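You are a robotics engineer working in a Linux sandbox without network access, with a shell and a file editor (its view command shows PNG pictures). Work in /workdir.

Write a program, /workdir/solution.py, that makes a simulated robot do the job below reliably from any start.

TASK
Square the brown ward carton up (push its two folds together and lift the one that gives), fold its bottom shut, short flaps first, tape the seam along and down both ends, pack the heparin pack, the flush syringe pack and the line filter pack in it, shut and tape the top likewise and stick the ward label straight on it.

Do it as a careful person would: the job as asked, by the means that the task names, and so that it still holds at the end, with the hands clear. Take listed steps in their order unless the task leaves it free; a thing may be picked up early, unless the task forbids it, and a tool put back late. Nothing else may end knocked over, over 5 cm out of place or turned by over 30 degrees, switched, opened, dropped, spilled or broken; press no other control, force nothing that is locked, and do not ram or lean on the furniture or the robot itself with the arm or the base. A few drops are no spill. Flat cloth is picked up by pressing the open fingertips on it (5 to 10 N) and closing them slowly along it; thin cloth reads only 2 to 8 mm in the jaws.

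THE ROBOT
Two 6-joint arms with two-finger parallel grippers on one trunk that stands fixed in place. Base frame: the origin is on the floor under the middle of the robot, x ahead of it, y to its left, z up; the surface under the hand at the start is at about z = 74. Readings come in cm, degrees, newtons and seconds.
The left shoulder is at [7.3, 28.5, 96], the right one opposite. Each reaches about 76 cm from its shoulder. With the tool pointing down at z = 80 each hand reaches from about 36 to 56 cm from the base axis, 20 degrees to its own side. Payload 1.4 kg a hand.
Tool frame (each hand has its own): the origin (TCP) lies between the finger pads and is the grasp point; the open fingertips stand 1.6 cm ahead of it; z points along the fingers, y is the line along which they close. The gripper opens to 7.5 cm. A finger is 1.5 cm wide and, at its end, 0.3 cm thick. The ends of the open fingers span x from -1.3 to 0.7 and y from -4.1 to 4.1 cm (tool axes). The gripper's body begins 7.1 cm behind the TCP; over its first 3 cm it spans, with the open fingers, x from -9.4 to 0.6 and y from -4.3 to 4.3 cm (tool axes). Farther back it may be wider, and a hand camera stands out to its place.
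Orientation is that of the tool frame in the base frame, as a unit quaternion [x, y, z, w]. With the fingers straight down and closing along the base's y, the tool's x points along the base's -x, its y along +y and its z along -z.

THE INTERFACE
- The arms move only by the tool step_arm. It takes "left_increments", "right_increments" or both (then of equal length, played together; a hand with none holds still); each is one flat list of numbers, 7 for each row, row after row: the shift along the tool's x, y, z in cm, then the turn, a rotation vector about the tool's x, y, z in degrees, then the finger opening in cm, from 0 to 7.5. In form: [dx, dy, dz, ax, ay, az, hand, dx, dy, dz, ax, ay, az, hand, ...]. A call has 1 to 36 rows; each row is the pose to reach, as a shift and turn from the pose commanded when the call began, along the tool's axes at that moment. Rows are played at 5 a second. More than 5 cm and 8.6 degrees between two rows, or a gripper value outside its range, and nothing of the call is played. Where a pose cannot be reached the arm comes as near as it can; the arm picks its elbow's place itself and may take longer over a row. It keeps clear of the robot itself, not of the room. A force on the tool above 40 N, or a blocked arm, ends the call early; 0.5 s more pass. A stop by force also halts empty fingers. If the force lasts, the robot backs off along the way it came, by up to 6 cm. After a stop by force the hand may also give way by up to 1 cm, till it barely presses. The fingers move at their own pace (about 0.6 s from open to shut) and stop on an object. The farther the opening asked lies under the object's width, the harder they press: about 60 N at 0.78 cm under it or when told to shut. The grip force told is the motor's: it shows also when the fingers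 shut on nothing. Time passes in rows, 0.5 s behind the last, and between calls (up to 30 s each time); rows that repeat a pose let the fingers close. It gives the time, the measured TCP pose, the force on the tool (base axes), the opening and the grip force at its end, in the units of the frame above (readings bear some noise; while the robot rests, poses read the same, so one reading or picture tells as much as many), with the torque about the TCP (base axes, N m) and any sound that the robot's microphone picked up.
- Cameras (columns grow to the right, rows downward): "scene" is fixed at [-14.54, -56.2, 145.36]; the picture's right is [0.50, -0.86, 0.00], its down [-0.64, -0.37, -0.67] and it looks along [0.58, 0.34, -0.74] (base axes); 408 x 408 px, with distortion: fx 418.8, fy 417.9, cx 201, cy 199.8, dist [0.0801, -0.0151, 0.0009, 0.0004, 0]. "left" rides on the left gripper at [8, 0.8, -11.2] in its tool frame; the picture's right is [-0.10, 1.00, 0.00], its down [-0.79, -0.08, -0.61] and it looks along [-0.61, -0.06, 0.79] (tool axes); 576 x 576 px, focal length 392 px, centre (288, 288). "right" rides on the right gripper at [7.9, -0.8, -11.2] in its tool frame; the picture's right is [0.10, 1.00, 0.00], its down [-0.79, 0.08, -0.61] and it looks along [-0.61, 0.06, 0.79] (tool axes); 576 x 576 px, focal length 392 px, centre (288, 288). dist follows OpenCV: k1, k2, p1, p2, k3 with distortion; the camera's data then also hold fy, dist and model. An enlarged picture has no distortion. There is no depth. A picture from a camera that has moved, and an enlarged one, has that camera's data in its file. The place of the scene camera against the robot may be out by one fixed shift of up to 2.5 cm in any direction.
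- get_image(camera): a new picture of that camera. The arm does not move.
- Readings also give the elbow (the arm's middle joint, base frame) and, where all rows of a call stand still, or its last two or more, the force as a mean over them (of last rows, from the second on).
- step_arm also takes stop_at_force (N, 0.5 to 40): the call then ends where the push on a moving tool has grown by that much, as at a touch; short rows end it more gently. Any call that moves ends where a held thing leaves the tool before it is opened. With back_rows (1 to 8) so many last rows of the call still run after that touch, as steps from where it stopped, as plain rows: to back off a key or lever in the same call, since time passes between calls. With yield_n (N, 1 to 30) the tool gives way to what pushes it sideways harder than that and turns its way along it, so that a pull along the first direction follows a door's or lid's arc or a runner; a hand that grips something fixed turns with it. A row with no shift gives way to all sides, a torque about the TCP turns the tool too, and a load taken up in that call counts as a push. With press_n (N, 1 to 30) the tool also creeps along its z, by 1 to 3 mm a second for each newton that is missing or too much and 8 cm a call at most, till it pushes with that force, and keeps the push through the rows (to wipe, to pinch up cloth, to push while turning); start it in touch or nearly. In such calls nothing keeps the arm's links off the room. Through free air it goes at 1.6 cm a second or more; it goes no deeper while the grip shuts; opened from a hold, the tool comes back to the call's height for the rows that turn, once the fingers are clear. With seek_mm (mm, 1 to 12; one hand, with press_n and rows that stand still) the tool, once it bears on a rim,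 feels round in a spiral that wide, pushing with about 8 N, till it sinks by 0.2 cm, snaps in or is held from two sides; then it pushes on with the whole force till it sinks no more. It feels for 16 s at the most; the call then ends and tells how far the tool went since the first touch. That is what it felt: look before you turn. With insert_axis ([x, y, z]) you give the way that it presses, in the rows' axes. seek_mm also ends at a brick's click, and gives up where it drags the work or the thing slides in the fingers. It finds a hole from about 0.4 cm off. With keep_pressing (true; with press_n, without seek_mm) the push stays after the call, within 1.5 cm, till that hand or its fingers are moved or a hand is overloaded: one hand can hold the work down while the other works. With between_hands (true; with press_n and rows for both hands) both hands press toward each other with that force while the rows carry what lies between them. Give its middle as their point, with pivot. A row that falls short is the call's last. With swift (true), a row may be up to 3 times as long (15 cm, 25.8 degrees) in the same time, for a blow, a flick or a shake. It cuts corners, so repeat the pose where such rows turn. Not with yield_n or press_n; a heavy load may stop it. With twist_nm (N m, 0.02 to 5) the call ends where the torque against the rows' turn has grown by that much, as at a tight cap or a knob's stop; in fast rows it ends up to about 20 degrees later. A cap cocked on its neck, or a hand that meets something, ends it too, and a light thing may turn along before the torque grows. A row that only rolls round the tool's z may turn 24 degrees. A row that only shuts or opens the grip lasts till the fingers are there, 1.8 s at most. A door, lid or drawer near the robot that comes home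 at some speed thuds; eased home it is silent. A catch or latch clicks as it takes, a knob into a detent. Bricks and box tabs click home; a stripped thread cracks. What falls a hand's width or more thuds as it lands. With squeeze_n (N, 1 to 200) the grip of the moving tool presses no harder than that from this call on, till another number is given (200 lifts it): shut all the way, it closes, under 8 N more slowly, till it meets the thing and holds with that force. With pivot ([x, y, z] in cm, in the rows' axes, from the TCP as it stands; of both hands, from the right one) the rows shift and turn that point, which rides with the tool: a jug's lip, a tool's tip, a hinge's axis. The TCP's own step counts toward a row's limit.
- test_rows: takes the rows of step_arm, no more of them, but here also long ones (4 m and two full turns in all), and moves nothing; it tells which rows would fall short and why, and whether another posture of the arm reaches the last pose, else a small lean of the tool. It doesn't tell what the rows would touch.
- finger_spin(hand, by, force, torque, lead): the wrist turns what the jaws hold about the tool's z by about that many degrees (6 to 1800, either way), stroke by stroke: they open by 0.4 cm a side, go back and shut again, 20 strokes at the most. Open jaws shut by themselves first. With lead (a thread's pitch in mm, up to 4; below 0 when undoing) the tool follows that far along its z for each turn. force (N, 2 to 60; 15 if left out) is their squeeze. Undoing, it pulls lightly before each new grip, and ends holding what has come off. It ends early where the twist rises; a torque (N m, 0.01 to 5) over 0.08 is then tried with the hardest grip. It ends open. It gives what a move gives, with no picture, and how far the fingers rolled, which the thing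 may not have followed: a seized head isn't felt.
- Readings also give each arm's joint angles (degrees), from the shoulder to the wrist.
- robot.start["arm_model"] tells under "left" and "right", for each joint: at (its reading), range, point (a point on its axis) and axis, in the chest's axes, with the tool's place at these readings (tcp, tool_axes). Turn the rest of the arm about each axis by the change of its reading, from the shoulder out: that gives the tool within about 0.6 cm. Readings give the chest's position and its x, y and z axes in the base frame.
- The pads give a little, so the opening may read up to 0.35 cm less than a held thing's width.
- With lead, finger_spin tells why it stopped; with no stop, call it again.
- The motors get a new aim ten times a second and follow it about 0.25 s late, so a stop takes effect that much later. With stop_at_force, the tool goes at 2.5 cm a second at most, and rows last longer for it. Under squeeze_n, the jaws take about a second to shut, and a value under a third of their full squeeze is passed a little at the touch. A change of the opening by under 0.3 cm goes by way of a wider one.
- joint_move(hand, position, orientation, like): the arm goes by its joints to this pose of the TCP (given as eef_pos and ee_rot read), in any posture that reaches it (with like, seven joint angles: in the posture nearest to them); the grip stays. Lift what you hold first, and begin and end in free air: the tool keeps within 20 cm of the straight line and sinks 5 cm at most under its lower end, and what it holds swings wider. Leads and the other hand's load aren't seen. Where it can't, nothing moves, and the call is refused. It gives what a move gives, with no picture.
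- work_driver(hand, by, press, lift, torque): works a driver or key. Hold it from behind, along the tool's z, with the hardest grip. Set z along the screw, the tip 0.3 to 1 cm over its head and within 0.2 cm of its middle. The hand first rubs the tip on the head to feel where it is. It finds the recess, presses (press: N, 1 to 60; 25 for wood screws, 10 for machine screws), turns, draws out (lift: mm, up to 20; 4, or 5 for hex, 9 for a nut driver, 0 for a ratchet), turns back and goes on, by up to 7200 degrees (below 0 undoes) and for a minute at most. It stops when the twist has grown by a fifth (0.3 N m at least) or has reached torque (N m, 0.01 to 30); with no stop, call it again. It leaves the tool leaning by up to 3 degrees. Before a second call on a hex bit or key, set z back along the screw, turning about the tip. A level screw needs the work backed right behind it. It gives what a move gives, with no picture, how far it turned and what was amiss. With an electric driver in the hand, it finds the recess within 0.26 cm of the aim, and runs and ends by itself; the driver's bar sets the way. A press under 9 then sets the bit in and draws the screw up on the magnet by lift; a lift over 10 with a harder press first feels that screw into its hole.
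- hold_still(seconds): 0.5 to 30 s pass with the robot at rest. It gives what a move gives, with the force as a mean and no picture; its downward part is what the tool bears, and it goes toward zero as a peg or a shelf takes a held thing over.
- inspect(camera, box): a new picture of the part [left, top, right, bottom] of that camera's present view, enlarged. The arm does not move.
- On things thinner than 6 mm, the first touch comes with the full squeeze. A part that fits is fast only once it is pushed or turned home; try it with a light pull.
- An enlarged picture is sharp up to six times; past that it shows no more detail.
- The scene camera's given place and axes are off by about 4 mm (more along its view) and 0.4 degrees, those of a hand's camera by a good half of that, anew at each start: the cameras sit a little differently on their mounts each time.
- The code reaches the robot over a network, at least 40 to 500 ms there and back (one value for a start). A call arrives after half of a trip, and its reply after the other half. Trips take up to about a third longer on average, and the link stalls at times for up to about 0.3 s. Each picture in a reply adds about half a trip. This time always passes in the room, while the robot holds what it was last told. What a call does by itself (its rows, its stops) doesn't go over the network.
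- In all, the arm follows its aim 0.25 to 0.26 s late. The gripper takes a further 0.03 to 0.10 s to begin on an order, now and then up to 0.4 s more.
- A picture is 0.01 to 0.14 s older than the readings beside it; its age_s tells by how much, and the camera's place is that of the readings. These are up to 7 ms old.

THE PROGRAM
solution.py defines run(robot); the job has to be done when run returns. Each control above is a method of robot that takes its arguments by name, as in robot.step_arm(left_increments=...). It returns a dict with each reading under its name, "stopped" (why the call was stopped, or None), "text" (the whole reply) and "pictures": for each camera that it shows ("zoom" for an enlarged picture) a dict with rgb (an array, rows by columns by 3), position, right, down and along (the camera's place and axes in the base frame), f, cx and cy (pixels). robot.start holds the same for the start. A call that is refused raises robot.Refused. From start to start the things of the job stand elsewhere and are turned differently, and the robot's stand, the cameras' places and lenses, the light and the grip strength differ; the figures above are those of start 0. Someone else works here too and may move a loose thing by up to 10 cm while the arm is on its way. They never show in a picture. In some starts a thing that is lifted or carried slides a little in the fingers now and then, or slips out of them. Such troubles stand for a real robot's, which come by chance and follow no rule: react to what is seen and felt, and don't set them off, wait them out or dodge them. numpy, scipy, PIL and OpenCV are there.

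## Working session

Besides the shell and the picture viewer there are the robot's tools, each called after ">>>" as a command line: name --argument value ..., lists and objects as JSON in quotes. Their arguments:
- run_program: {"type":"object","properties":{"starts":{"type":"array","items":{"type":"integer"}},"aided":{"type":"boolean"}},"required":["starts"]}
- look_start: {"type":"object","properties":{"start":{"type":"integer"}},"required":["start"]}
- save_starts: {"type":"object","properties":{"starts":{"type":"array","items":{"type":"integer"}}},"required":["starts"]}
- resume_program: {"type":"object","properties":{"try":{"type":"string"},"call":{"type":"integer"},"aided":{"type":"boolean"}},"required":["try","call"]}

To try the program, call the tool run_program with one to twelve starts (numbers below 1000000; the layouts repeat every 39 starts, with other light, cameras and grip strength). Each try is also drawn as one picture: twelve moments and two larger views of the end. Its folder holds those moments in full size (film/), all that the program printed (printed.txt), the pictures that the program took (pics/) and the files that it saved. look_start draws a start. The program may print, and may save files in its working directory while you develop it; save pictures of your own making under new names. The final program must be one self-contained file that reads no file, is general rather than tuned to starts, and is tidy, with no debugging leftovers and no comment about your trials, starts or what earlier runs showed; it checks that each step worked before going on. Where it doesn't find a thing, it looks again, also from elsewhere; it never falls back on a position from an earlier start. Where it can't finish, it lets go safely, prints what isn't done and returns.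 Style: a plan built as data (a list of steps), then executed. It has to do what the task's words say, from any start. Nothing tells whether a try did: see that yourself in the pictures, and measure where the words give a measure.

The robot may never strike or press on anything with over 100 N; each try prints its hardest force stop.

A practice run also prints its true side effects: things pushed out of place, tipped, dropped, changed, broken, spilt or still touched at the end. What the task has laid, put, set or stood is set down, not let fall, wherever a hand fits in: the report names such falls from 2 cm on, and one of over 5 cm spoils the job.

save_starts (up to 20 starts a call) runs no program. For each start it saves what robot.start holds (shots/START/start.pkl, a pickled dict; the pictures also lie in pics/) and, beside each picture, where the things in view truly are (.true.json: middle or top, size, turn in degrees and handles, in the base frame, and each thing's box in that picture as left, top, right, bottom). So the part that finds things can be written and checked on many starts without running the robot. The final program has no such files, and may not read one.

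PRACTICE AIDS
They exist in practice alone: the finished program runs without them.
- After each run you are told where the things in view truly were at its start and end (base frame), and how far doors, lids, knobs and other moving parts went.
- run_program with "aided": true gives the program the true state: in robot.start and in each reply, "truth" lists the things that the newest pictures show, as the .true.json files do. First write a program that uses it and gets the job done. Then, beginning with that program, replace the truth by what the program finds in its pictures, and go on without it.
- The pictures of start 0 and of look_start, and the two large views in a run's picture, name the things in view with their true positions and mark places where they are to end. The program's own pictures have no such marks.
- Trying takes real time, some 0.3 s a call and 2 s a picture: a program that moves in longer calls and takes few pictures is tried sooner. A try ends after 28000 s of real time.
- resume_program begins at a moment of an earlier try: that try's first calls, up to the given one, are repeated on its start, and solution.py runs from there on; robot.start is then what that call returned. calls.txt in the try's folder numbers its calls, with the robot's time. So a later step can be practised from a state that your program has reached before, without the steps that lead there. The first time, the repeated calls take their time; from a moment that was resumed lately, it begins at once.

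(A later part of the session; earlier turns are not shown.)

View /workdir/tmp/m.png

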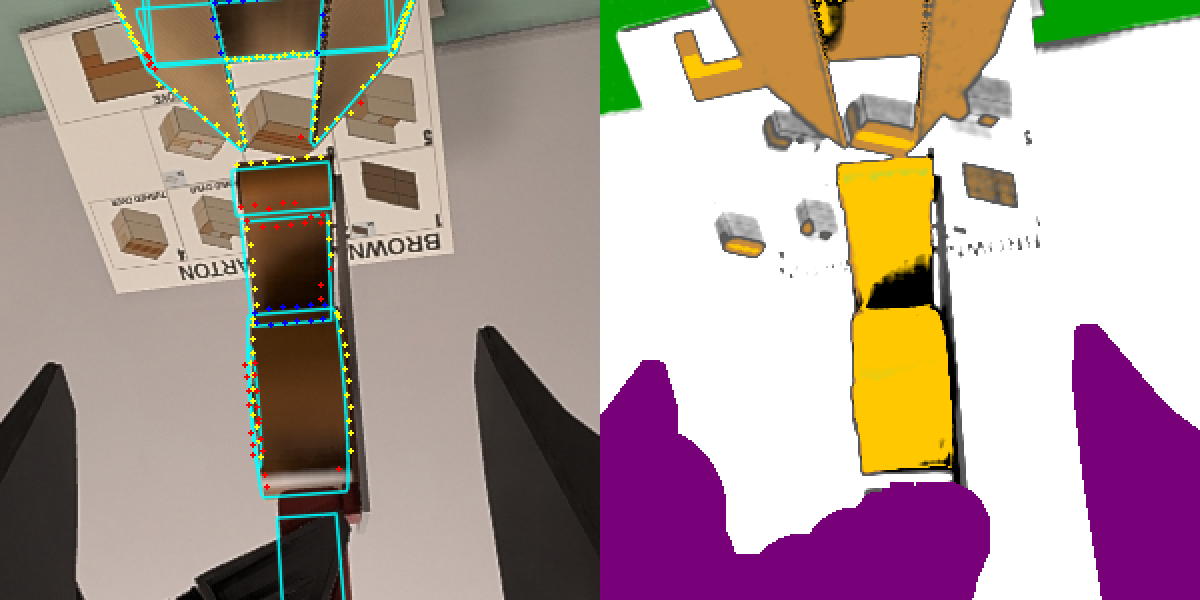

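```bash
cd /workdir && wc -l src/*.py dev/*.py && cat src/j_tape.py
```

```text
   257 src/a_geometry.py
   179 src/b_driver.py
   155 src/c_room.py
   244 src/d_vision.py
   204 src/e_things.py
   163 src/f_scene.py
    95 src/g_slide.py
   228 src/h_square.py
   143 src/i_fold.py
   208 src/j_tape.py
    69 src/k_turn.py
    40 dev/dry.py
    60 dev/fake.py
    86 dev/harness.py
    24 dev/p1.py
     3 dev/r1.py
     5 dev/r2.py
     6 dev/v3.py
    20 dev/v4.py
  2189 total


# ---------------------------------------------------------------- the tape gun

GUN, GUN_WEIGHT, HANDLE = 'tape gun', 4.9, 2.2
ROLLER, GUN_MIDDLE = np.array([14.15, -5, 2.9]), np.array([2.5, -0.5, 2.9])
# The gun lies nose away, but is worked with the hand the other way round: so it is first turned on the table.
TURNING_GRIPS = [(abs(lean) * 0.02 + abs(x + 7) * 0.1, Pose([x, -1.75, 2.9], turn(Y * lean) @ axes(-Z, x=-X)))
                 for x in (-6, -7.5, -9) for lean in (-24, -12, 0, 10, 20)]
WORKING_GRIP = Pose([-5, -1.75, 2.9], axes(heading(0, -65), x=X))
# The roller's way in the carton's frame: x, z, the nose's tilt, and the push along x and z.
TAPE_ON = [(-14.2, -5.5, 90, 0, 0), (-12.4, -5.5, 90, 3, 0), (-12.4, -5.5, 90, 6, 0), (-12.4, -2.5, 90, 6, 1), (-12.4, 0.4, 90, 6, 1),
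           (-12.05, 1.4, 86, 5, -3), (-11.2, 1.75, 82, 3, -6), (-8, 1.7, 70, 2, -6), (-4, 1.7, 70, 2, -6), (0.5, 1.7, 70, 2, -6)]
TAPE_OFF = [(3.5, 1.6, 65, 2, -6), (7, 1.6, 55, 2, -6), (10.5, 1.6, 45, 2, -6), (13.6, 1, 38, 2, 0), (13, -1, 35, 0.5, -1.5),
            (12.3, -1.5, 35, -3.5, -1.5), (12.3, -5.3, 35, -3.5, -2)]
TAPE_CUT = [(13.5, -5, 60, 0, 0), (15.3, -4.6, 85, 0, 0), (17, -6, 85, 0, 0), (18, -7, 85, 0, 0), (19, -7.5, 90, 0, 0), (20.5, -7.5, 90, 0, 0)]


class Taper(Folder):
    def grip_keys(self, frame, grip):
        return [frame @ grip + Z * 0.4, frame @ grip @ Pose(Z * -7)]

    def take(self, name, grip, opening, width, lift, squeeze=200):
        """Shuts the right hand on a thing that it stands over, and lifts it a little. False, if it holds nothing of that width."""
        goal = foot(self.places[name]) @ grip
        self.move('right', goal @ Pose(Z * -3.5), opening=opening, speed=2)
        self.settle('right', tries=1)
        self.move('right', goal, speed=1.2)
        if abs(self.grip('right', 0, squeeze) - width + 0.15) > 0.55:
            self.grip('right', opening)
            self.move('right', goal @ Pose(Z * -7), speed=2)
            return False
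        self.lying, self.hold, self.load['right'] = self.places[name], grip, carried(grip.inverse(), BALLS[name])
        self.put(name, None)
        self.move('right', goal + Z * lift, speed=1.2)
        return self.holds(name, width)

    def holds(self, name, width):
        """Whether the thing is still in the right hand; if not, it is looked for below."""
        if self.width('right') > width - 0.8:
            return True
        frame, self.load['right'] = self.command['right'] @ self.hold.inverse(), EMPTY
        self.put(name, (*frame.p[:2], self.lying[2]))
        self.locate(name, 'right')
        return False

    def lay(self, name, place, opening):
        goal = foot(place) @ self.hold
        if max(self.command['right'].gap(goal)) > 2:
            self.travel('right', goal + Z * 5)
        self.move('right', goal + Z, goal, speed=0.8)
        self.grip('right', opening)
        self.load['right'] = EMPTY
        self.put(name, place)
        self.move('right', goal @ Pose(Z * -7), speed=2)

    def turning_grip(self, *frames):
        _, grip, room, _ = self.best('right', TURNING_GRIPS, lambda grip: [pose for frame in frames for pose in self.grip_keys(frame, grip)],
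                                     opening=5, skip=(GUN, 'table', 'arm'))
        return grip, room

    def turning_way(self, place):
        """The grip and the frames by which the gun is best swung round to this place, and the room that they leave."""
        fixed, start, best = Obstacles(self.things, (GUN,)), foot(self.places[GUN]), (-99, None, None)
        for detour in sorted(product(range(-6, 7, 3), range(-6, 10, 3), [0]), key=np.linalg.norm):
            frames = [start.toward(foot(place), share) + np.multiply(detour, sin(180 * share) ** 0.5) for share in np.arange(0, 1, 0.125)] + [foot(place)]
            room = min(fixed.nearest(carried(frame, BALLS[GUN]))[0] for frame in frames) + 1
            if room > best[0] and best[0] < 1.5:
                grip, hand_room = self.turning_grip(*frames[::2])
                best = max(best, (min(room, hand_room), grip, frames), key=lambda way: way[0])
        return best

    def turn_gun(self, place):
        for _ in range(4):
            room, grip, frames = self.turning_way(place)
            if room < -0.5:
                raise Trouble('there is no room to turn the tape gun')
            self.arrive('right', self.grip_keys(frames[0], grip)[1], 5)
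            if self.locate(GUN, 'right', self.look('right')) < 2.5 and self.take(GUN, grip, 5, HANDLE, 0.7):
                self.move('right', *[frame @ grip + Z * 0.7 for frame in frames[1:]], speed=1.5, spin=4)
                self.lay(GUN, place, 5)
                if self.locate(GUN, 'right', self.look('right')) < 2:
                    return
        raise Trouble('the tape gun could not be turned')

    def stage_gun(self):
        """Lays the gun where the working grip can be taken, out of the carton's way."""
        self.gun_home = self.places[GUN]
        self.shift_until(GUN, lambda frame, slack: self.turning_grip(frame)[1] > 0.4 + 0.8 * slack, force=9)
        self.gun_start = self.places[GUN]
        fixed, gauge = Obstacles(self.things, (GUN,)), self.gauge('right', 4.5, (GUN, 'table', 'arm'))
        zone, places = self.claim(), []
        for shift in product(range(-10, 17, 2), range(-10, 17, 2), range(-10, 121, 10)):
            frame = foot(self.gun_start + shift)
            room = gauge(self.grip_keys(frame, WORKING_GRIP), 0.5)[0]
            if room > 0.5:
                balls = carried(frame, BALLS[GUN])
                room = min(room, fixed.nearest(balls)[0], between(balls, zone) + 1, self.desk.margin(frame.at(HUB)) - 4,
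                           Obstacles(TRUNK).nearest(balls + [0, 0, 4, 0])[0], 2)
                places += [(np.hypot(*shift[:2]) * 0.05 + abs(shift[2]) * 0.005 - room, shift)] * int(room > 0.3)
        self.gun_stage = next((self.gun_start + shift for _, shift in sorted(places)[:40]
                               if not any(shift) or self.turning_way(self.gun_start + shift)[0] > 0), None)
        if self.gun_stage is None:
            raise Trouble('there is no place to lay the tape gun ready')
        print('   stage', self.gun_home.round(), self.gun_start.round(), self.gun_stage.round())  #dev
        if any(self.gun_stage != self.gun_start):
            self.turn_gun(self.gun_stage)

    def upright(self, x, z, tilt, y=0):
        """The right hand's pose for the roller at this place in the carton's frame."""
        R = np.column_stack([heading(180, -tilt), heading(180, 90 - tilt), Y])
        return self.carton.frame @ placing(np.array([x, y, z]), R, ROLLER) @ self.hold

    def bearing_on(self, pose, force):
        """The command that carries the gun at this pose and presses its roller on with this force."""
        roller, middle, lift = self.hold.local(ROLLER), self.hold.local(GUN_MIDDLE), Z * GUN_WEIGHT
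        return pushing('right', pose, force + lift, roller, cross(pose.R @ (middle - roller), lift) * 0.01)

    def check_gun(self):
        """The left hand looks how the gun lies in the right one, and where that puts it against the carton. True, if it is fit to work."""
        views = self.watch('left', self.carton.frame.at(0, 0, 7), 42, 35, OPEN)
        tool, height = self.pose('right'), self.carton.height

        def hold(values):
            return Pose(self.hold.p + values[:3], turn(values[3:]) @ self.hold.R)

        def gun(values):
            return parts_of(GUN, tool @ hold(values).inverse())

        cover, spread = Cover(views, {colour for colour, _ in SHAPES[GUN]}), np.array([1.2, 0.4, 1, 1.5, 6, 1.5])
        _, start = climb(lambda values: cover.sums(gun(values))[0] - 5 * ((values / spread) ** 2).sum(), np.zeros(6), spread, 3)
        fit = Fit(views, lambda values: gun(values[:6]) + Carton(values[6:], height).parts(), np.r_[np.zeros(6), self.carton.values],
                  np.r_[spread, 0.5, 0.5, 1.5, 1.5, 5, 5, 5, 5], self.calibration, start=np.r_[start, self.carton.values])
        count, match = agreement(views, gun(fit.values[:6]), self.screens())
        print('   gun in hand', start, fit.values[:6], fit.doubt[:6], count, round(match, 2), (fit.values[6:] - self.carton.values)[:3], gun_miss(self, tool @ hold(fit.values[:6]).inverse(), fit.values[6:]))  #dev
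        if count < 15 or match < 0.5 or abs(fit.values[4]) > 14:
            return False
        self.learn(fit)
        self.hold = (tool @ hold(fit.values[:6]).inverse()).inverse() @ self.pose('right')
        self.stand(Carton(fit.values[6:], height))
        return True

    def fetch_gun(self):
        for _ in range(4):
            self.rest('left')
            self.locate(GUN, 'right')
            if self.gauge('right', 4.5, (GUN, 'table'))(self.grip_keys(foot(self.places[GUN]), WORKING_GRIP))[0] < 0.2:
                self.turn_gun(self.gun_stage)
            self.arrive('right', self.grip_keys(foot(self.places[GUN]), WORKING_GRIP)[1], 4.5)
            if self.take(GUN, WORKING_GRIP, 4.5, HANDLE, 4):
                self.travel('right', self.bearing_on(self.upright(-4, 9.5, 65), ZERO))
                if self.holds(GUN, HANDLE):
                    if self.check_gun():
                        return
                    self.lay(GUN, self.gun_stage, 4.5)
        raise Trouble('the tape gun could not be taken')

    def shut_flaps(self):
        """The open left hand comes down on both long flaps and follows them till they lie flat. Returns its pose there."""
        frame = self.carton.frame

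        def astride(fold):
            pose = frame @ placing(np.array([6.5, 0, 0.4 + FOLD_RADIUS * cos(fold) + 0.3 * sin(fold)]), pointing(180, 45), TIP)
            return pose, min(OPEN, 2 * (FLAP - FOLD_RADIUS * sin(fold) + 0.3 * cos(fold)))

        self.arrive('left', astride(25)[0] + Z * 2, OPEN)
        self.play({'left': [(pushing('left', astride(fold)[0], -Z * 20 * ramp(fold, 35, 70)), astride(fold)[1]) for fold in (25, *range(30, 91, 4), 90)]})
        peek(self, 'shut', frame.local(self.pose('left').at(TIP)))  #dev
        if frame.local(self.pose('left').at(TIP))[2] > 1.8:
            raise Trouble('the long flaps do not shut')
        self.stand(self.carton.folded(**dict.fromkeys(WALLS, 90)))
        return astride(90)[0]

    def roll(self, way, drift):
        """Leads the roller along the way, taking out how it drifts wherever it does not press. True, once the tape is cut."""
        frame = self.carton.frame
        for x, z, tilt, push_x, push_z in way:
            force = np.array([push_x, 0, push_z])
            text = self.move('right', self.bearing_on(self.upright(x + drift[0], z + drift[2], tilt, drift[1]), frame.R @ force), speed=0.5, spin=3, rows=3)
            miss = [x, 0, z] - frame.local(self.pose('right').at(self.hold.local(ROLLER)))
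            print(f' {x}:', *miss.round(1), end='')  #dev
            drift += 0.6 * miss * (abs(force) < 3) * (force.any() or x < 0 or Y)
            if 'snap' in text:
                return True
        return False

    def tape(self):
        self.travel('right', self.bearing_on(self.upright(-16, -3, 90), ZERO))
        astride, drift = self.shut_flaps(), np.zeros(3)
        self.roll(TAPE_ON, drift)
        peek(self, 'half')  #dev
        ahead = [self.upright(*step[:3]) for step in TAPE_OFF + TAPE_CUT]
        gun = {'gun %d %d' % (i, k): box for i, pose in enumerate(ahead) for k, (_, box) in enumerate(parts_of(GUN, pose @ self.hold.inverse()))}
        self.move('left', astride + Z * 1.5, astride + (Z * 2 + self.carton.frame.R[:, 0] * 4), speed=1)
        holder = self.hold_down([(x, -5.7, 0.6) for x in (3, 6, 0, -3)], 45, 20, skip=('flap',),
                                other=np.vstack([arm_balls('right', pose, 2) for pose in ahead]), extra=gun)
        self.roll(TAPE_OFF, drift)
        peek(self, 'down')  #dev
        cut = self.roll(TAPE_CUT, drift)
        peek(self, 'cut', cut)  #dev
        if not cut:
            raise Trouble('the tape did not come off the gun')
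        self.move('right', self.bearing_on(self.upright(19, -5, 88), ZERO), speed=1)
        self.let_go('left', holder)
        self.move('right', *[self.bearing_on(self.upright(*step), ZERO) for step in ((18, 4, 88, 4), (8, 7, 88, 7))], speed=2)
        self.rest('left')
        self.lay(GUN, self.gun_stage, 4.5)
        self.find_carton(loose=0)
```

```bash
cd /workdir && cat src/a_geometry.py src/b_driver.py && cat dev/harness.py dev/r1.py dev/mk.sh dev/resume.sh
```

```text
from contextlib import suppress
from copy import copy
from functools import lru_cache
from itertools import product

import cv2
import numpy as np
from scipy.linalg import block_diag
from scipy.spatial.distance import cdist

# ---------------------------------------------------------------- geometry (cm, degrees, newtons)

X, Y, Z = np.eye(3)
ZERO = np.zeros(3)
TABLE = 74.0


def unit(v):
    v = np.asarray(v, float)
    return v / np.linalg.norm(v)


def cross(a, b):
    return np.array([a[1] * b[2] - a[2] * b[1], a[2] * b[0] - a[0] * b[2], a[0] * b[1] - a[1] * b[0]])


def sin(deg):
    return np.sin(np.radians(deg))


def cos(deg):
    return np.cos(np.radians(deg))


def wrap(deg, period=360):
    return (deg + period / 2) % period - period / 2


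def bearing(v):
    return np.degrees(np.arctan2(v[1], v[0]))


def heading(azimuth, elevation=0):
    return np.array([cos(azimuth) * cos(elevation), sin(azimuth) * cos(elevation), sin(elevation)])


def turn(vector):
    """Rotation matrix of a rotation vector."""
    return cv2.Rodrigues(np.radians(np.asarray(vector, float)))[0]


def turn_vector(R):
    return np.degrees(cv2.Rodrigues(np.ascontiguousarray(R))[0].ravel())


def axes(z, x=None, y=None):
    """A frame with this z axis, and its x or y axis as near as can be to the given one."""
    z = unit(z)
    if x is None:
        x = cross(y, z)
    x = unit(x - z * np.dot(x, z))
    return np.column_stack([x, cross(z, x), z])


class Pose:
    def __init__(self, p=ZERO, R=np.eye(3)):
        self.p, self.R = np.array(p, float), np.array(R, float)

    def __matmul__(self, other):
        return Pose(self.at(other.p), self.R @ other.R)

    def __add__(self, shift):
        return Pose(self.p + shift, self.R)

    def __sub__(self, shift):
        return Pose(self.p - shift, self.R)

    def at(self, *points):
        """Local points in the outer frame."""
        return np.asarray(points[0] if len(points) == 1 else points, float) @ self.R.T + self.p

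    def local(self, points):
        return (np.asarray(points, float) - self.p) @ self.R

    def inverse(self):
        return Pose(-self.p @ self.R, self.R.T)

    def turned(self, vector, about):
        R = turn(vector)
        return Pose(about + R @ (self.p - about), R @ self.R)

    def toward(self, other, share):
        return Pose(self.p + (other.p - self.p) * share, self.R @ turn(turn_vector(self.R.T @ other.R) * share))

    def gap(self, other):
        return np.linalg.norm(other.p - self.p), np.linalg.norm(turn_vector(self.R.T @ other.R))

    @property
    def yaw(self):
        return bearing(self.R[:, 0])


def level(x, y, z, yaw):
    return Pose([x, y, z], turn(Z * yaw))


def placing(point, R, at):
    """The pose with axes R whose local point 'at' lies on the given point."""
    return Pose(point - R @ at, R)


# ---------------------------------------------------------------- the arms

SIDE = {'left': 1, 'right': -1}
OTHER = {'left': 'right', 'right': 'left'}
LIMITS = np.array([[-148, 173], [-88, 118], [2, 175], [-88, 88], [2, 178], [-118, 118]], float)
STIFFNESS = np.array([400, 400, 300, 14, 14, 10.0])
FLANGE = np.array([[0, 0, 1], [0, 1, 0], [-1, 0, 0]], float)
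OPEN = 7.5
TIP = np.array([-0.3, 0, 1.6])


def shoulder(hand):
    return np.array([6, 30 * SIDE[hand], 96.0])


def forward(hand, q):
    """The tool's pose, and the places of shoulder, elbow and both wrist joints."""
    s = SIDE[hand]
    R = turn(Z * -s * q[0])
    joints = [shoulder(hand) + R @ [2, 0, 0]]
    for angle, link in ((q[1], [0, 0, 26.4]), (q[2] - 90, [24.5, 0, 6]), (q[3], [7.4, 0, 0])):
        R = R @ turn(Y * angle)
        joints.append(joints[-1] + R @ link)
    R = R @ turn(Z * s * (q[4] - 90)) @ turn(X * -s * q[5])
    return Pose(joints[-1] + R @ [16.63, 0, -4.4], R @ FLANGE), joints


def inverse(hand, pose):
    """Joint angles for a pose, and how many degrees they keep from their ends (below 0: out of reach)."""
    s, upper, fore = SIDE[hand], 26.4, 25.22
    w = pose.at(-4.4, 0, -16.63) - shoulder(hand)
    azimuth = bearing(w)
    R = turn(Z * -azimuth) @ pose.R @ FLANGE.T
    yaw = np.degrees(np.arcsin(np.clip(R[1, 0], -1, 1)))
    pitch = (bearing([R[0, 0], -R[2, 0]]) + 90) % 360 - 90
    R = turn(Z * -yaw) @ turn(Y * -pitch) @ R
    out, up = np.hypot(w[0], w[1]) - 2 - 7.4 * cos(pitch), w[2] + 7.4 * sin(pitch)
    span = np.hypot(out, up)
    bend = np.degrees(np.arccos(np.clip((span ** 2 - upper ** 2 - fore ** 2) / (2 * upper * fore), -1, 1)))
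    lean = bearing([up, out]) - bearing([upper + fore * cos(bend), fore * sin(bend)])
    q = np.array([-s * azimuth, lean, bend + 13.76, pitch - lean - bend + 76.24, 90 + s * yaw, -s * bearing(R[1:, 1])])
    return q, min((q - LIMITS[:, 0]).min(), (LIMITS[:, 1] - q).min(), 8 * (upper + fore - span))


def jacobian(hand, q):
    """Shift and turn of the tool for one degree of each joint."""
    here = forward(hand, q)[0]
    moved = [forward(hand, q + step)[0] for step in np.eye(6) * 0.05]
    return np.array([np.r_[m.p - here.p, turn_vector(m.R @ here.R.T)] for m in moved]).T / 0.05


def pushing(hand, pose, force, at=TIP, twist=ZERO):
    """The pose to command so that the soft arm, standing at 'pose', pushes with this force at a point of the tool."""
    q = inverse(hand, pose)[0]
    torque = jacobian(hand, q).T @ np.r_[np.asarray(force) * 0.573, cross(pose.R @ at, force) * 0.01 + twist]
    return forward(hand, q + np.degrees(torque / STIFFNESS))[0]


@lru_cache(64)
def hand_balls(opening):
    """Balls (x, y, z, radius) in the tool frame that fill fingers, gripper and camera."""
    finger = [(-0.3, 0.15, 1.4, 0.2), (0.2, 0.3, 0, 0.4), (-1.2, 0.3, 0, 0.4), (0.1, 0.5, -2.7, 0.5), (-3, 0.6, -1.8, 0.6),
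              (-5.2, 0.5, -3.2, 0.5), (-3, 1, -4, 1), (0, 0.6, -5.6, 0.6), (-8.8, 0.6, -6, 0.6), (-4.4, 1.1, -5.6, 1.2)]
    balls = [(x, s * (opening / 2 + y), z, r) for x, y, z, r in finger for s in (1, -1)]
    balls += [(x, y, -8.6, 1.6) for x in (-7.9, -4.4, -0.9) for y in (-2.8, 0, 2.8)]
    return np.array(balls + [(-4.4, 0, -12.5, 3.3), (2, 0, -11.8, 1.2), (5, 0, -11.8, 1.2), (8.6, 0, -12, 2.3)])


def carried(pose, balls):
    return np.column_stack([pose.at(balls[:, :3]), balls[:, 3]])


def arm_balls(hand, pose, opening, q=None):
    """Balls in the base frame that fill the hand and the arm."""
    root, elbow, pitch, yaw = forward(hand, inverse(hand, pose)[0] if q is None else q)[1]
    links = [(*yaw, 3.9), (*pitch, 4)] + [(*(pitch + (elbow - pitch) * share), 3.5) for share in (0.25, 0.5, 0.75, 1)]
    links += [(*(root + (elbow - root) * share), 4.5) for share in (0.55, 0.78)]
    return np.vstack([carried(pose, hand_balls(opening)), links])


def between(one, other):
    return (cdist(one[:, :3], other[:, :3]) - one[:, None, 3] - other[None, :, 3]).min()


CUBE = np.array([[x, y, z] for x in (-0.5, 0.5) for y in (-0.5, 0.5) for z in (-0.5, 0.5)])


class Box:
    def __init__(self, pose, size):
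        self.pose, self.size = pose, np.array(size, float)

    def corners(self):
        return self.pose.at(CUBE * self.size)

    def hides(self, eye, points):
        """Which of the points lie behind the box as seen from the eye."""
        start = self.pose.local(eye)
        ray = self.pose.local(points) - start + 1e-9
        one, two = (-self.size / 2 - start) / ray, (self.size / 2 - start) / ray
        enters, leaves = np.minimum(one, two).max(axis=1), np.maximum(one, two).min(axis=1)
        return (enters < leaves) & (leaves > 0) & (enters < 1 - 0.6 / np.linalg.norm(ray, axis=1))

    def balls(self, step=3):
        """Balls that roughly fill the box."""
        radius = min(self.size.min(), step) / 2
        ticks = [np.linspace(radius - side / 2, side / 2 - radius, 1 + int(np.ceil((side - 2 * radius) / step))) for side in self.size]
        return carried(self.pose, np.array([(*point, radius) for point in product(*ticks)]))


class Drum(Box):
    """A cylinder about the z axis."""
    RING = np.array([[cos(a) / 2, sin(a) / 2, z] for a in range(0, 360, 15) for z in (-0.5, 0.5)])

    def corners(self):
        return self.pose.at(self.RING * self.size)

    def balls(self, step=3):
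        radius = min(self.size.min(), step) / 2
        return carried(self.pose, np.insert(self.RING[::3] * (self.size - 2 * radius), 3, radius, axis=1))


class Obstacles:
    """Named boxes, to measure the distance to."""

    def __init__(self, boxes, skip=()):
        self.names = [name for name in boxes if not any(word in name for word in skip)]
        self.R = np.array([boxes[name].pose.R for name in self.names])
        self.p = np.array([boxes[name].pose.p for name in self.names])[:, None]
        self.half = np.array([boxes[name].size / 2 for name in self.names])[:, None]
        self.round = np.array([type(boxes[name]) is Drum for name in self.names])

    def gaps(self, balls):
        """The distance from each box to each ball."""
        local = np.abs((balls[:, :3] - self.p) @ self.R)
        local[self.round, :, :2] = np.linalg.norm(local[self.round, :, :2], axis=2, keepdims=True) * [1, 0]
        beyond = local - self.half
        return np.linalg.norm(np.maximum(beyond, 0), axis=2) + np.minimum(beyond.max(axis=2), 0) - balls[:, 3]

    def nearest(self, balls):
        return min(zip(self.gaps(balls).min(axis=1), self.names))


TRUNK = {'crossbar': Box(Pose([4.25, 0, 81.7]), (26.5, 88, 8.5)),
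         'mast': Box(Pose([-3, 0, 120]), (10, 10, 80)),
         'left base': Box(Pose([6, 30, 91]), (12, 12, 16)),
         'right base': Box(Pose([6, -30, 91]), (12, 12, 16))}


# ---------------------------------------------------------------- moving the arms

class Trouble(Exception):
    """A step did not go as planned."""


class Slip(Trouble):
    """What was between the fingers has left them."""


def insist(move, *arguments, **options):
    """Repeats a move that was stopped only because what the fingers touched gave way."""
    for _ in range(3):
        with suppress(Slip):
            return move(*arguments, **options)
    return move(*arguments, **options)


class Calibration:
    """How far each arm truly stands from its readings: six joints, the camera's mount (turn, shift) and the arm's foot."""
    PART = {'left': slice(0, 15), 'right': slice(15, 30)}
    AT_FIRST = np.tile([1.5, 1, 1, 2.5, 2.5, 2.5] + [0.3] * 3 + [0.25] * 3 + [0.3] * 3, 2)
    DRIFT = np.tile([0.06] * 3 + [0.15] * 3 + [0] * 6 + [0.04] * 3, 2)
    EACH_VIEW = np.array([0.35] * 3 + [0.15] * 3)

    def __init__(self):
        self.offset, self.doubt = np.zeros(30), np.diag(self.AT_FIRST ** 2)

    def true(self, hand, pose, sign=1):
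        """The true pose for one that is read; with sign -1, the other way round."""
        offset, q = sign * self.offset[self.PART[hand]], inverse(hand, pose)[0]
        read, true = forward(hand, q)[0], forward(hand, q + offset[:6])[0]
        return Pose(pose.p + true.p - read.p + offset[12:], true.R @ read.R.T @ pose.R)

    def mount(self, hand, given):
        offset = self.offset[self.PART[hand]]
        return Pose(given.p + offset[9:12], turn(offset[6:9]) @ given.R)

    def slopes(self, hand, tool, camera):
        """How each offset turns a camera about the tool's point, and shifts it."""
        lever = np.radians([cross(axis, tool.p - camera.p) for axis in tool.R.T]).T
        none, slopes = np.zeros((3, 3)), np.zeros((6, 30))
        slopes[:, self.PART[hand]] = np.hstack([np.roll(jacobian(hand, inverse(hand, tool)[0]), 3, axis=0),
                                                np.block([[tool.R, none, none], [lever, tool.R, np.eye(3)]])])
        return slopes


class Arms:
    """Plays paths of (pose, opening) on the robot and keeps track of what was commanded. All poses are true ones."""

    def __init__(self, robot):
        self.robot, self.reading, self.calibration = robot, robot.start, Calibration()
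        self.sent = {hand: self.read(hand) for hand in SIDE}
        self.command, self.lag = dict(self.sent), {hand: Pose() for hand in SIDE}
        self.opening = {hand: min(OPEN, self.width(hand) + 0.1) for hand in SIDE}

    def read(self, hand):
        return Pose(self.reading[hand + '_eef_pos'], forward(hand, np.delete(self.reading[hand + '_joint angles'], 2))[0].R)

    def pose(self, hand):
        return self.calibration.true(hand, self.read(hand))

    def width(self, hand):
        return self.reading[hand + '_gripper_width']

    def call(self, name, **arguments):
        reply = getattr(self.robot, name)(**arguments)
        if 'left_eef_pos' in reply:
            self.reading = reply
        return reply

    def for_motors(self, hand, pose):
        lag = self.lag[hand]
        pose = self.calibration.true(hand, Pose(pose.p + lag.p, lag.R @ pose.R), -1)
        q, margin = inverse(hand, pose)
        if margin < -12:
            raise Trouble('the %s hand does not reach that far' % hand)
        return pose if margin > 1 else forward(hand, np.clip(q, LIMITS[:, 0] + 1, LIMITS[:, 1] - 1))[0]

    def take_stock(self, hand):
        """Works out anew which true pose the motors have been sent to."""
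        pose, lag = self.calibration.true(hand, self.sent[hand]), self.lag[hand]
        self.command[hand] = Pose(pose.p - lag.p, lag.R.T @ pose.R)

    def rows(self, paths):
        """The paths for the motors, at equal length and in steps that one row can take; short ones where the arms are close."""
        rows, last = {hand: [] for hand in paths}, dict(self.sent)
        for k in range(max(map(len, paths.values()))):
            step = {hand: path[min(k, len(path) - 1)] for hand, path in paths.items()}
            ahead = {**last, **{hand: self.for_motors(hand, pose) for hand, (pose, _) in step.items()}}
            close = between(*(arm_balls(hand, ahead[hand], OPEN) for hand in SIDE)) < 8
            count = 1 + int(max((np.array(last[hand].gap(ahead[hand])) / ((1.6, 5.2) if close else (4.7, 8.2))).max() for hand in step))
            for hand, (_, opening) in step.items():
                rows[hand] += [(last[hand].toward(ahead[hand], (n + 1) / count), opening) for n in range(count)]
            last = ahead
        return rows

    def increments(self, hand, rows):
        sent = self.sent[hand]
        return [round(float(number), 4) for pose, opening in rows for number in (*sent.local(pose.p), *turn_vector(sent.R.T @ pose.R), opening)]

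    def play(self, paths, **options):
        """Plays one path for each named hand, together. Returns what was said of it."""
        rows, text = self.rows(paths), ''
        for first in range(0, max(map(len, rows.values())), 36):
            parts = {hand: path[first:first + 36] for hand, path in rows.items()}
            reply = self.call('step_arm', **options, **{hand + '_increments': self.increments(hand, part) for hand, part in parts.items()})
            text += reply['text']
            short = [line for line in reply['text'].splitlines() if 'out of reach' in line]
            for hand, part in parts.items():
                self.sent[hand], self.opening[hand] = part[-1]
                if reply['stopped'] or any(line.startswith(hand) for line in short):
                    self.sent[hand], self.lag[hand] = self.read(hand), Pose()
                self.take_stock(hand)
            if reply['stopped'] or short:
                raise (Slip if 'left the tool' in reply['text'] else Trouble)(reply['stopped'] or short[0])
        self.command.update({hand: path[-1][0] for hand, path in paths.items()})
        return text

    def line(self, hand, *goals, opening=None, speed=3.0, spin=7.0, rows=1):
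        """A path of straight pieces from the commanded pose through the goals."""
        path, start = [], self.command[hand]
        opening = self.opening[hand] if opening is None else opening
        for goal in goals:
            length, angle = start.gap(goal)
            count = int(np.ceil(max(rows, length / speed, angle / spin)))
            path += [(start.toward(goal, (k + 1) / count), opening) for k in range(count)]
            start = goal
        return path

    def swing(self, hand, *goals, opening=None):
        """A path through the goals along which the joints turn evenly."""
        path, start = [], self.command[hand]
        opening = self.opening[hand] if opening is None else opening
        for goal in goals:
            q0, q1 = inverse(hand, start)[0], inverse(hand, goal)[0]
            count = 1
            while True:
                poses = [start] + [forward(hand, q0 + (q1 - q0) * k / count)[0] for k in range(1, count)] + [goal]
                worst = max(max(a.gap(b)[0] / 4.2, a.gap(b)[1] / 7.8) for a, b in zip(poses, poses[1:]))
                if worst <= 1:
                    break
                if count > 150:
                    raise Trouble('no smooth way for the %s hand' % hand)
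                count = int(np.ceil(count * worst))
            path += [(pose, opening) for pose in poses[1:]]
            start = goal
        return path

    def move(self, hand, *goals, opening=None, speed=3.0, spin=7.0, rows=1, **options):
        return self.play({hand: self.line(hand, *goals, opening=opening, speed=speed, spin=spin, rows=rows)}, **options)

    def grip(self, hand, opening, squeeze=200):
        self.play({hand: [(self.command[hand], opening)] * 4}, squeeze_n=squeeze)
        return self.width(hand)

    def settle(self, *hands, within=0.15, tries=2):
        """Takes out what the soft joints lag behind the command."""
        for _ in range(tries):
            if all(max(np.array(self.pose(hand).gap(self.command[hand])) / (1, 10)) < within for hand in hands):
                break
            for hand in hands:
                now, goal, lag = self.pose(hand), self.command[hand], self.lag[hand]
                self.lag[hand] = Pose(lag.p + goal.p - now.p, goal.R @ now.R.T @ lag.R)
            self.play({hand: self.line(hand, self.command[hand]) for hand in hands})

    def touch(self, hand, pose, way, at=TIP):
        """Feels along the way for a surface that is expected at this pose. Returns how much farther on it lies."""
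        before = (self.pose(hand).at(at) - pose.at(at)) @ way
        for depth in np.arange(0.2, 2.7, 0.4):
            self.move(hand, pose + way * depth, speed=0.5)
            reached = (self.pose(hand).at(at) - pose.at(at)) @ way
            print('   touch', round(depth, 1), round(reached, 2), end='')  #dev
            if reached < depth - 0.45 and reached < before + 0.15:
                return reached
            before = reached
        raise Trouble('the %s hand felt nothing where it should have touched' % hand)


# ---- development harness
import pickle, base64, time, traceback
from copy import deepcopy
np.set_printoptions(precision=2, suppress=True, linewidth=190)
KNOWN = ['t:', 'chest', 'stops so far', 'stopped in'] + [h + k for h in SIDE for k in ('_eef', '_ee_rot', '_ft_', '_gripper_w', '_finger_f', '_joint a', '_elbow', '_mean f', ' joints allow')]
LOG = dict(n=0, T={}, fresh=[], views=[], step='')
def note(r):
    if r.get('truth') is not None: LOG['fresh'] = []
    for t in r.get('truth') or []:
        k = t['name'].replace('brown ward carton ', ''); LOG['T'][k] = t; LOG['fresh'].append(k)
_call, _look = Arms.call, Eyes.look
def call(self, name, **kw):
    LOG['n'] += 1; r = _call(self, name, **kw); note(r); LOG['last'] = r
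    if name == 'test_rows':
        if 'other arm' in r['text']: print('  ? refused', LOG['n'], [f.name for f in traceback.extract_stack()][-5:-2])
    elif name not in ('get_image', 'inspect'):
        extra = [l[:170] for l in r['text'].split('\n') if not any(l.startswith(p) for p in KNOWN)]
        if extra: print('  !', LOG['n'], extra)
        if 'other arm' in r['text']:
            A, L = (arm_balls(h, self.read(h), self.width(h)) for h in ('right', 'left')); G = cdist(A[:, :3], L[:, :3]) - A[:, None, 3] - L[None, :, 3]
            i, j = np.unravel_index(G.argmin(), G.shape); print('  ! gap', round(G.min(), 1), i, j, [r[h + '_joint angles'] for h in ('right', 'left')])
    return r
def look(self, *hands):
    out = []
    for h in hands:
        out += _look(self, h); p = LOG['last']['pictures'][h]; P = self.read(h); O = self.pose(OTHER[h])
        LOG['views'].append(dict(n=LOG['n'], step=str(LOG['step']), job=(dict(self.places), self.carton and (self.carton.values, self.carton.height)), hand=h, pic={k: v for k, v in p.items() if k != 'rgb'}, read=(P.p, P.R), width=self.width(h), other=arm_balls(OTHER[h], O, self.width(OTHER[h])),
                                 cal=(self.calibration.offset.copy(), self.calibration.doubt.copy()), T=dict(LOG['T']), fresh=list(LOG['fresh']), tables=deepcopy(self.tables)))
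    pickle.dump(LOG['views'], open('views.pkl', 'wb'))
    return out
Arms.call, Eyes.look = call, look
def truth(*tag):
    T = LOG['T']; c = T.get('brown ward carton', {}) if 'brown ward carton' in LOG['fresh'] else {}
    print(f"#{LOG['n']}", *tag, *([c['centre'], c['yaw'], c['tilt']] if c else []), ' '.join(f"{''.join(w[0] for w in k.split())}={t['now']:.0f}" for k, t in sorted(T.items()) if 'now' in t and k in LOG['fresh'] and k != 'back wall' and (abs(t['now']) > .5)))

def peek(job, *tag, cams=('scene',)):
    seen = []
    for c in cams: job.call('get_image', camera=c); seen += LOG['fresh']
    LOG['fresh'] = seen; T = LOG['T']
    truth(*tag, *[f"{k[0]}{T[k]['centre']}" for k in ('left wall', 'right wall', 'back wall') if k in seen])
def check(job, *names):
    T = LOG['T']; out = []
    for n in names or job.places:
        try:
            if n == 'flat carton':
                a = np.array(T['left wall']['centre']); k = np.array(T['back wall']['centre']); p = np.array([*((a * 15 + k * 22) / 37)[:2], bearing(a - k)])
            else: t = T[{'tape gun': 'red tape gun'}.get(n, n)]; p = np.array([*t['centre'][:2], t['yaw']])
            d = job.places[n] - p; d[2] = wrap(d[2], 180); out.append(f'{n[:3]}{d.round(1)}')
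        except KeyError: pass
    return ' '.join(out)
def carton_miss(v):
    T = LOG['T']; seen = set(k for d in LOG['views'][-2:] for k in d['fresh'])
    if not all(k in seen for k in ('left wall', 'right wall')): return ''
    a, b = np.array(T['left wall']['centre']), np.array(T['right wall']['centre'])
    return 'miss', np.r_[v[:2] - (a + b)[:2] / 2, wrap(v[2] - bearing(a - b), 180)].round(1), ' '.join(f"{''.join(w[0] for w in k.split())}={t['now']:.0f}" for k, t in sorted(T.items()) if 'now' in t and k in seen and k != 'back wall' and abs(t['now']) > 3)
def gun_miss(job, frame, v):
    T = LOG['T']
    if not all(k in LOG['fresh'] for k in ('red tape gun', 'left wall', 'right wall')): return ''
    a, b = np.array(T['left wall']['centre']), np.array(T['right wall']['centre']); B = level(*(a + b)[:2] / 2, 0, bearing(a - b))
    return 'miss', (level(*v[:2], 0, v[2]).local(frame.at(0, 0, 2.9)) - B.local(T['red tape gun']['centre'])).round(1), T['red tape gun']['tilt']
def snapshot(job, name):
    state = {k: v for k, v in job.__dict__.items() if k not in ('robot', 'reading')}
    def plain(o):
        if isinstance(o, (Pose, Box, Desk, Carton, Calibration)): return ('@', type(o).__name__, plain(o.__dict__))
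        if isinstance(o, dict): return {k: plain(v) for k, v in o.items()}
        return o
    pickle.dump((plain(state), LOG['T']), open(f"state_{LOG['n']:03d}_{name}.pkl", 'wb'))
def restore(job, blob):
    def rich(o):
        if isinstance(o, tuple) and len(o) == 3 and isinstance(o[0], str) and o[0] == '@':
            x = object.__new__(globals()[o[1]]); x.__dict__.update(rich(o[2])); return x
        if isinstance(o, dict): return {k: rich(v) for k, v in o.items()}
        return o
    state, LOG['T'] = pickle.loads(base64.b64decode(blob)); job.__dict__.update(rich(state))
RESUME = None
def drive(job, plan):
    note(job.robot.start); first = 0
    if RESUME: restore(job, RESUME[2]); LOG['n'] = RESUME[0]; first = RESUME[1]
    for k, (name, *args) in list(enumerate(plan))[first:]:
        LOG['step'] = name; t = time.time()
        try: getattr(job, name)(*args) if isinstance(name, str) else name(job, *args)
        except Trouble as e: print('TROUBLE', LOG['n'], name, str(e)[:300], [f'{f.name}:{f.lineno}' for f in traceback.extract_tb(e.__traceback__)][1:]); return
        if isinstance(name, str): print(f"== {k} {name} #{LOG['n']} {time.time() - t:.0f}s", check(job) if name in ('survey',) else ''); snapshot(job, k + 1)
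class Job(Carrier): pass
STEPS_DEV=[('survey',),('make_room',),('take_flap',),('square',),('stage_gun',),('fold_short_flaps',149),('fold_long_flaps',),('straighten','site'),('fetch_gun',),('tape',),('straighten','turn_site'),('turn_over',),
 ('fold_short_flaps',145),('fold_long_flaps',),('straighten','site'),('fetch_gun',),('tape',)]
def run(robot): drive(Job(robot),STEPS_DEV)
#!/bin/bash
cd /workdir; cat src/*.py dev/harness.py "$@" > solution.py; python3 -m py_compile solution.py
#!/bin/bash
# usage: resume.sh RUNDIR STEPINDEX devfile ; builds solution.py that goes on with that step
cd /workdir; F=$(ls $1/state_*_$2.pkl); N=$(basename $F | cut -d_ -f2); N=$((10#$N))
echo "RESUME=($N,$2,'$(base64 -w0 $F)')" > tmp/res.py; dev/mk.sh $3 tmp/res.py; echo "call $N"
```

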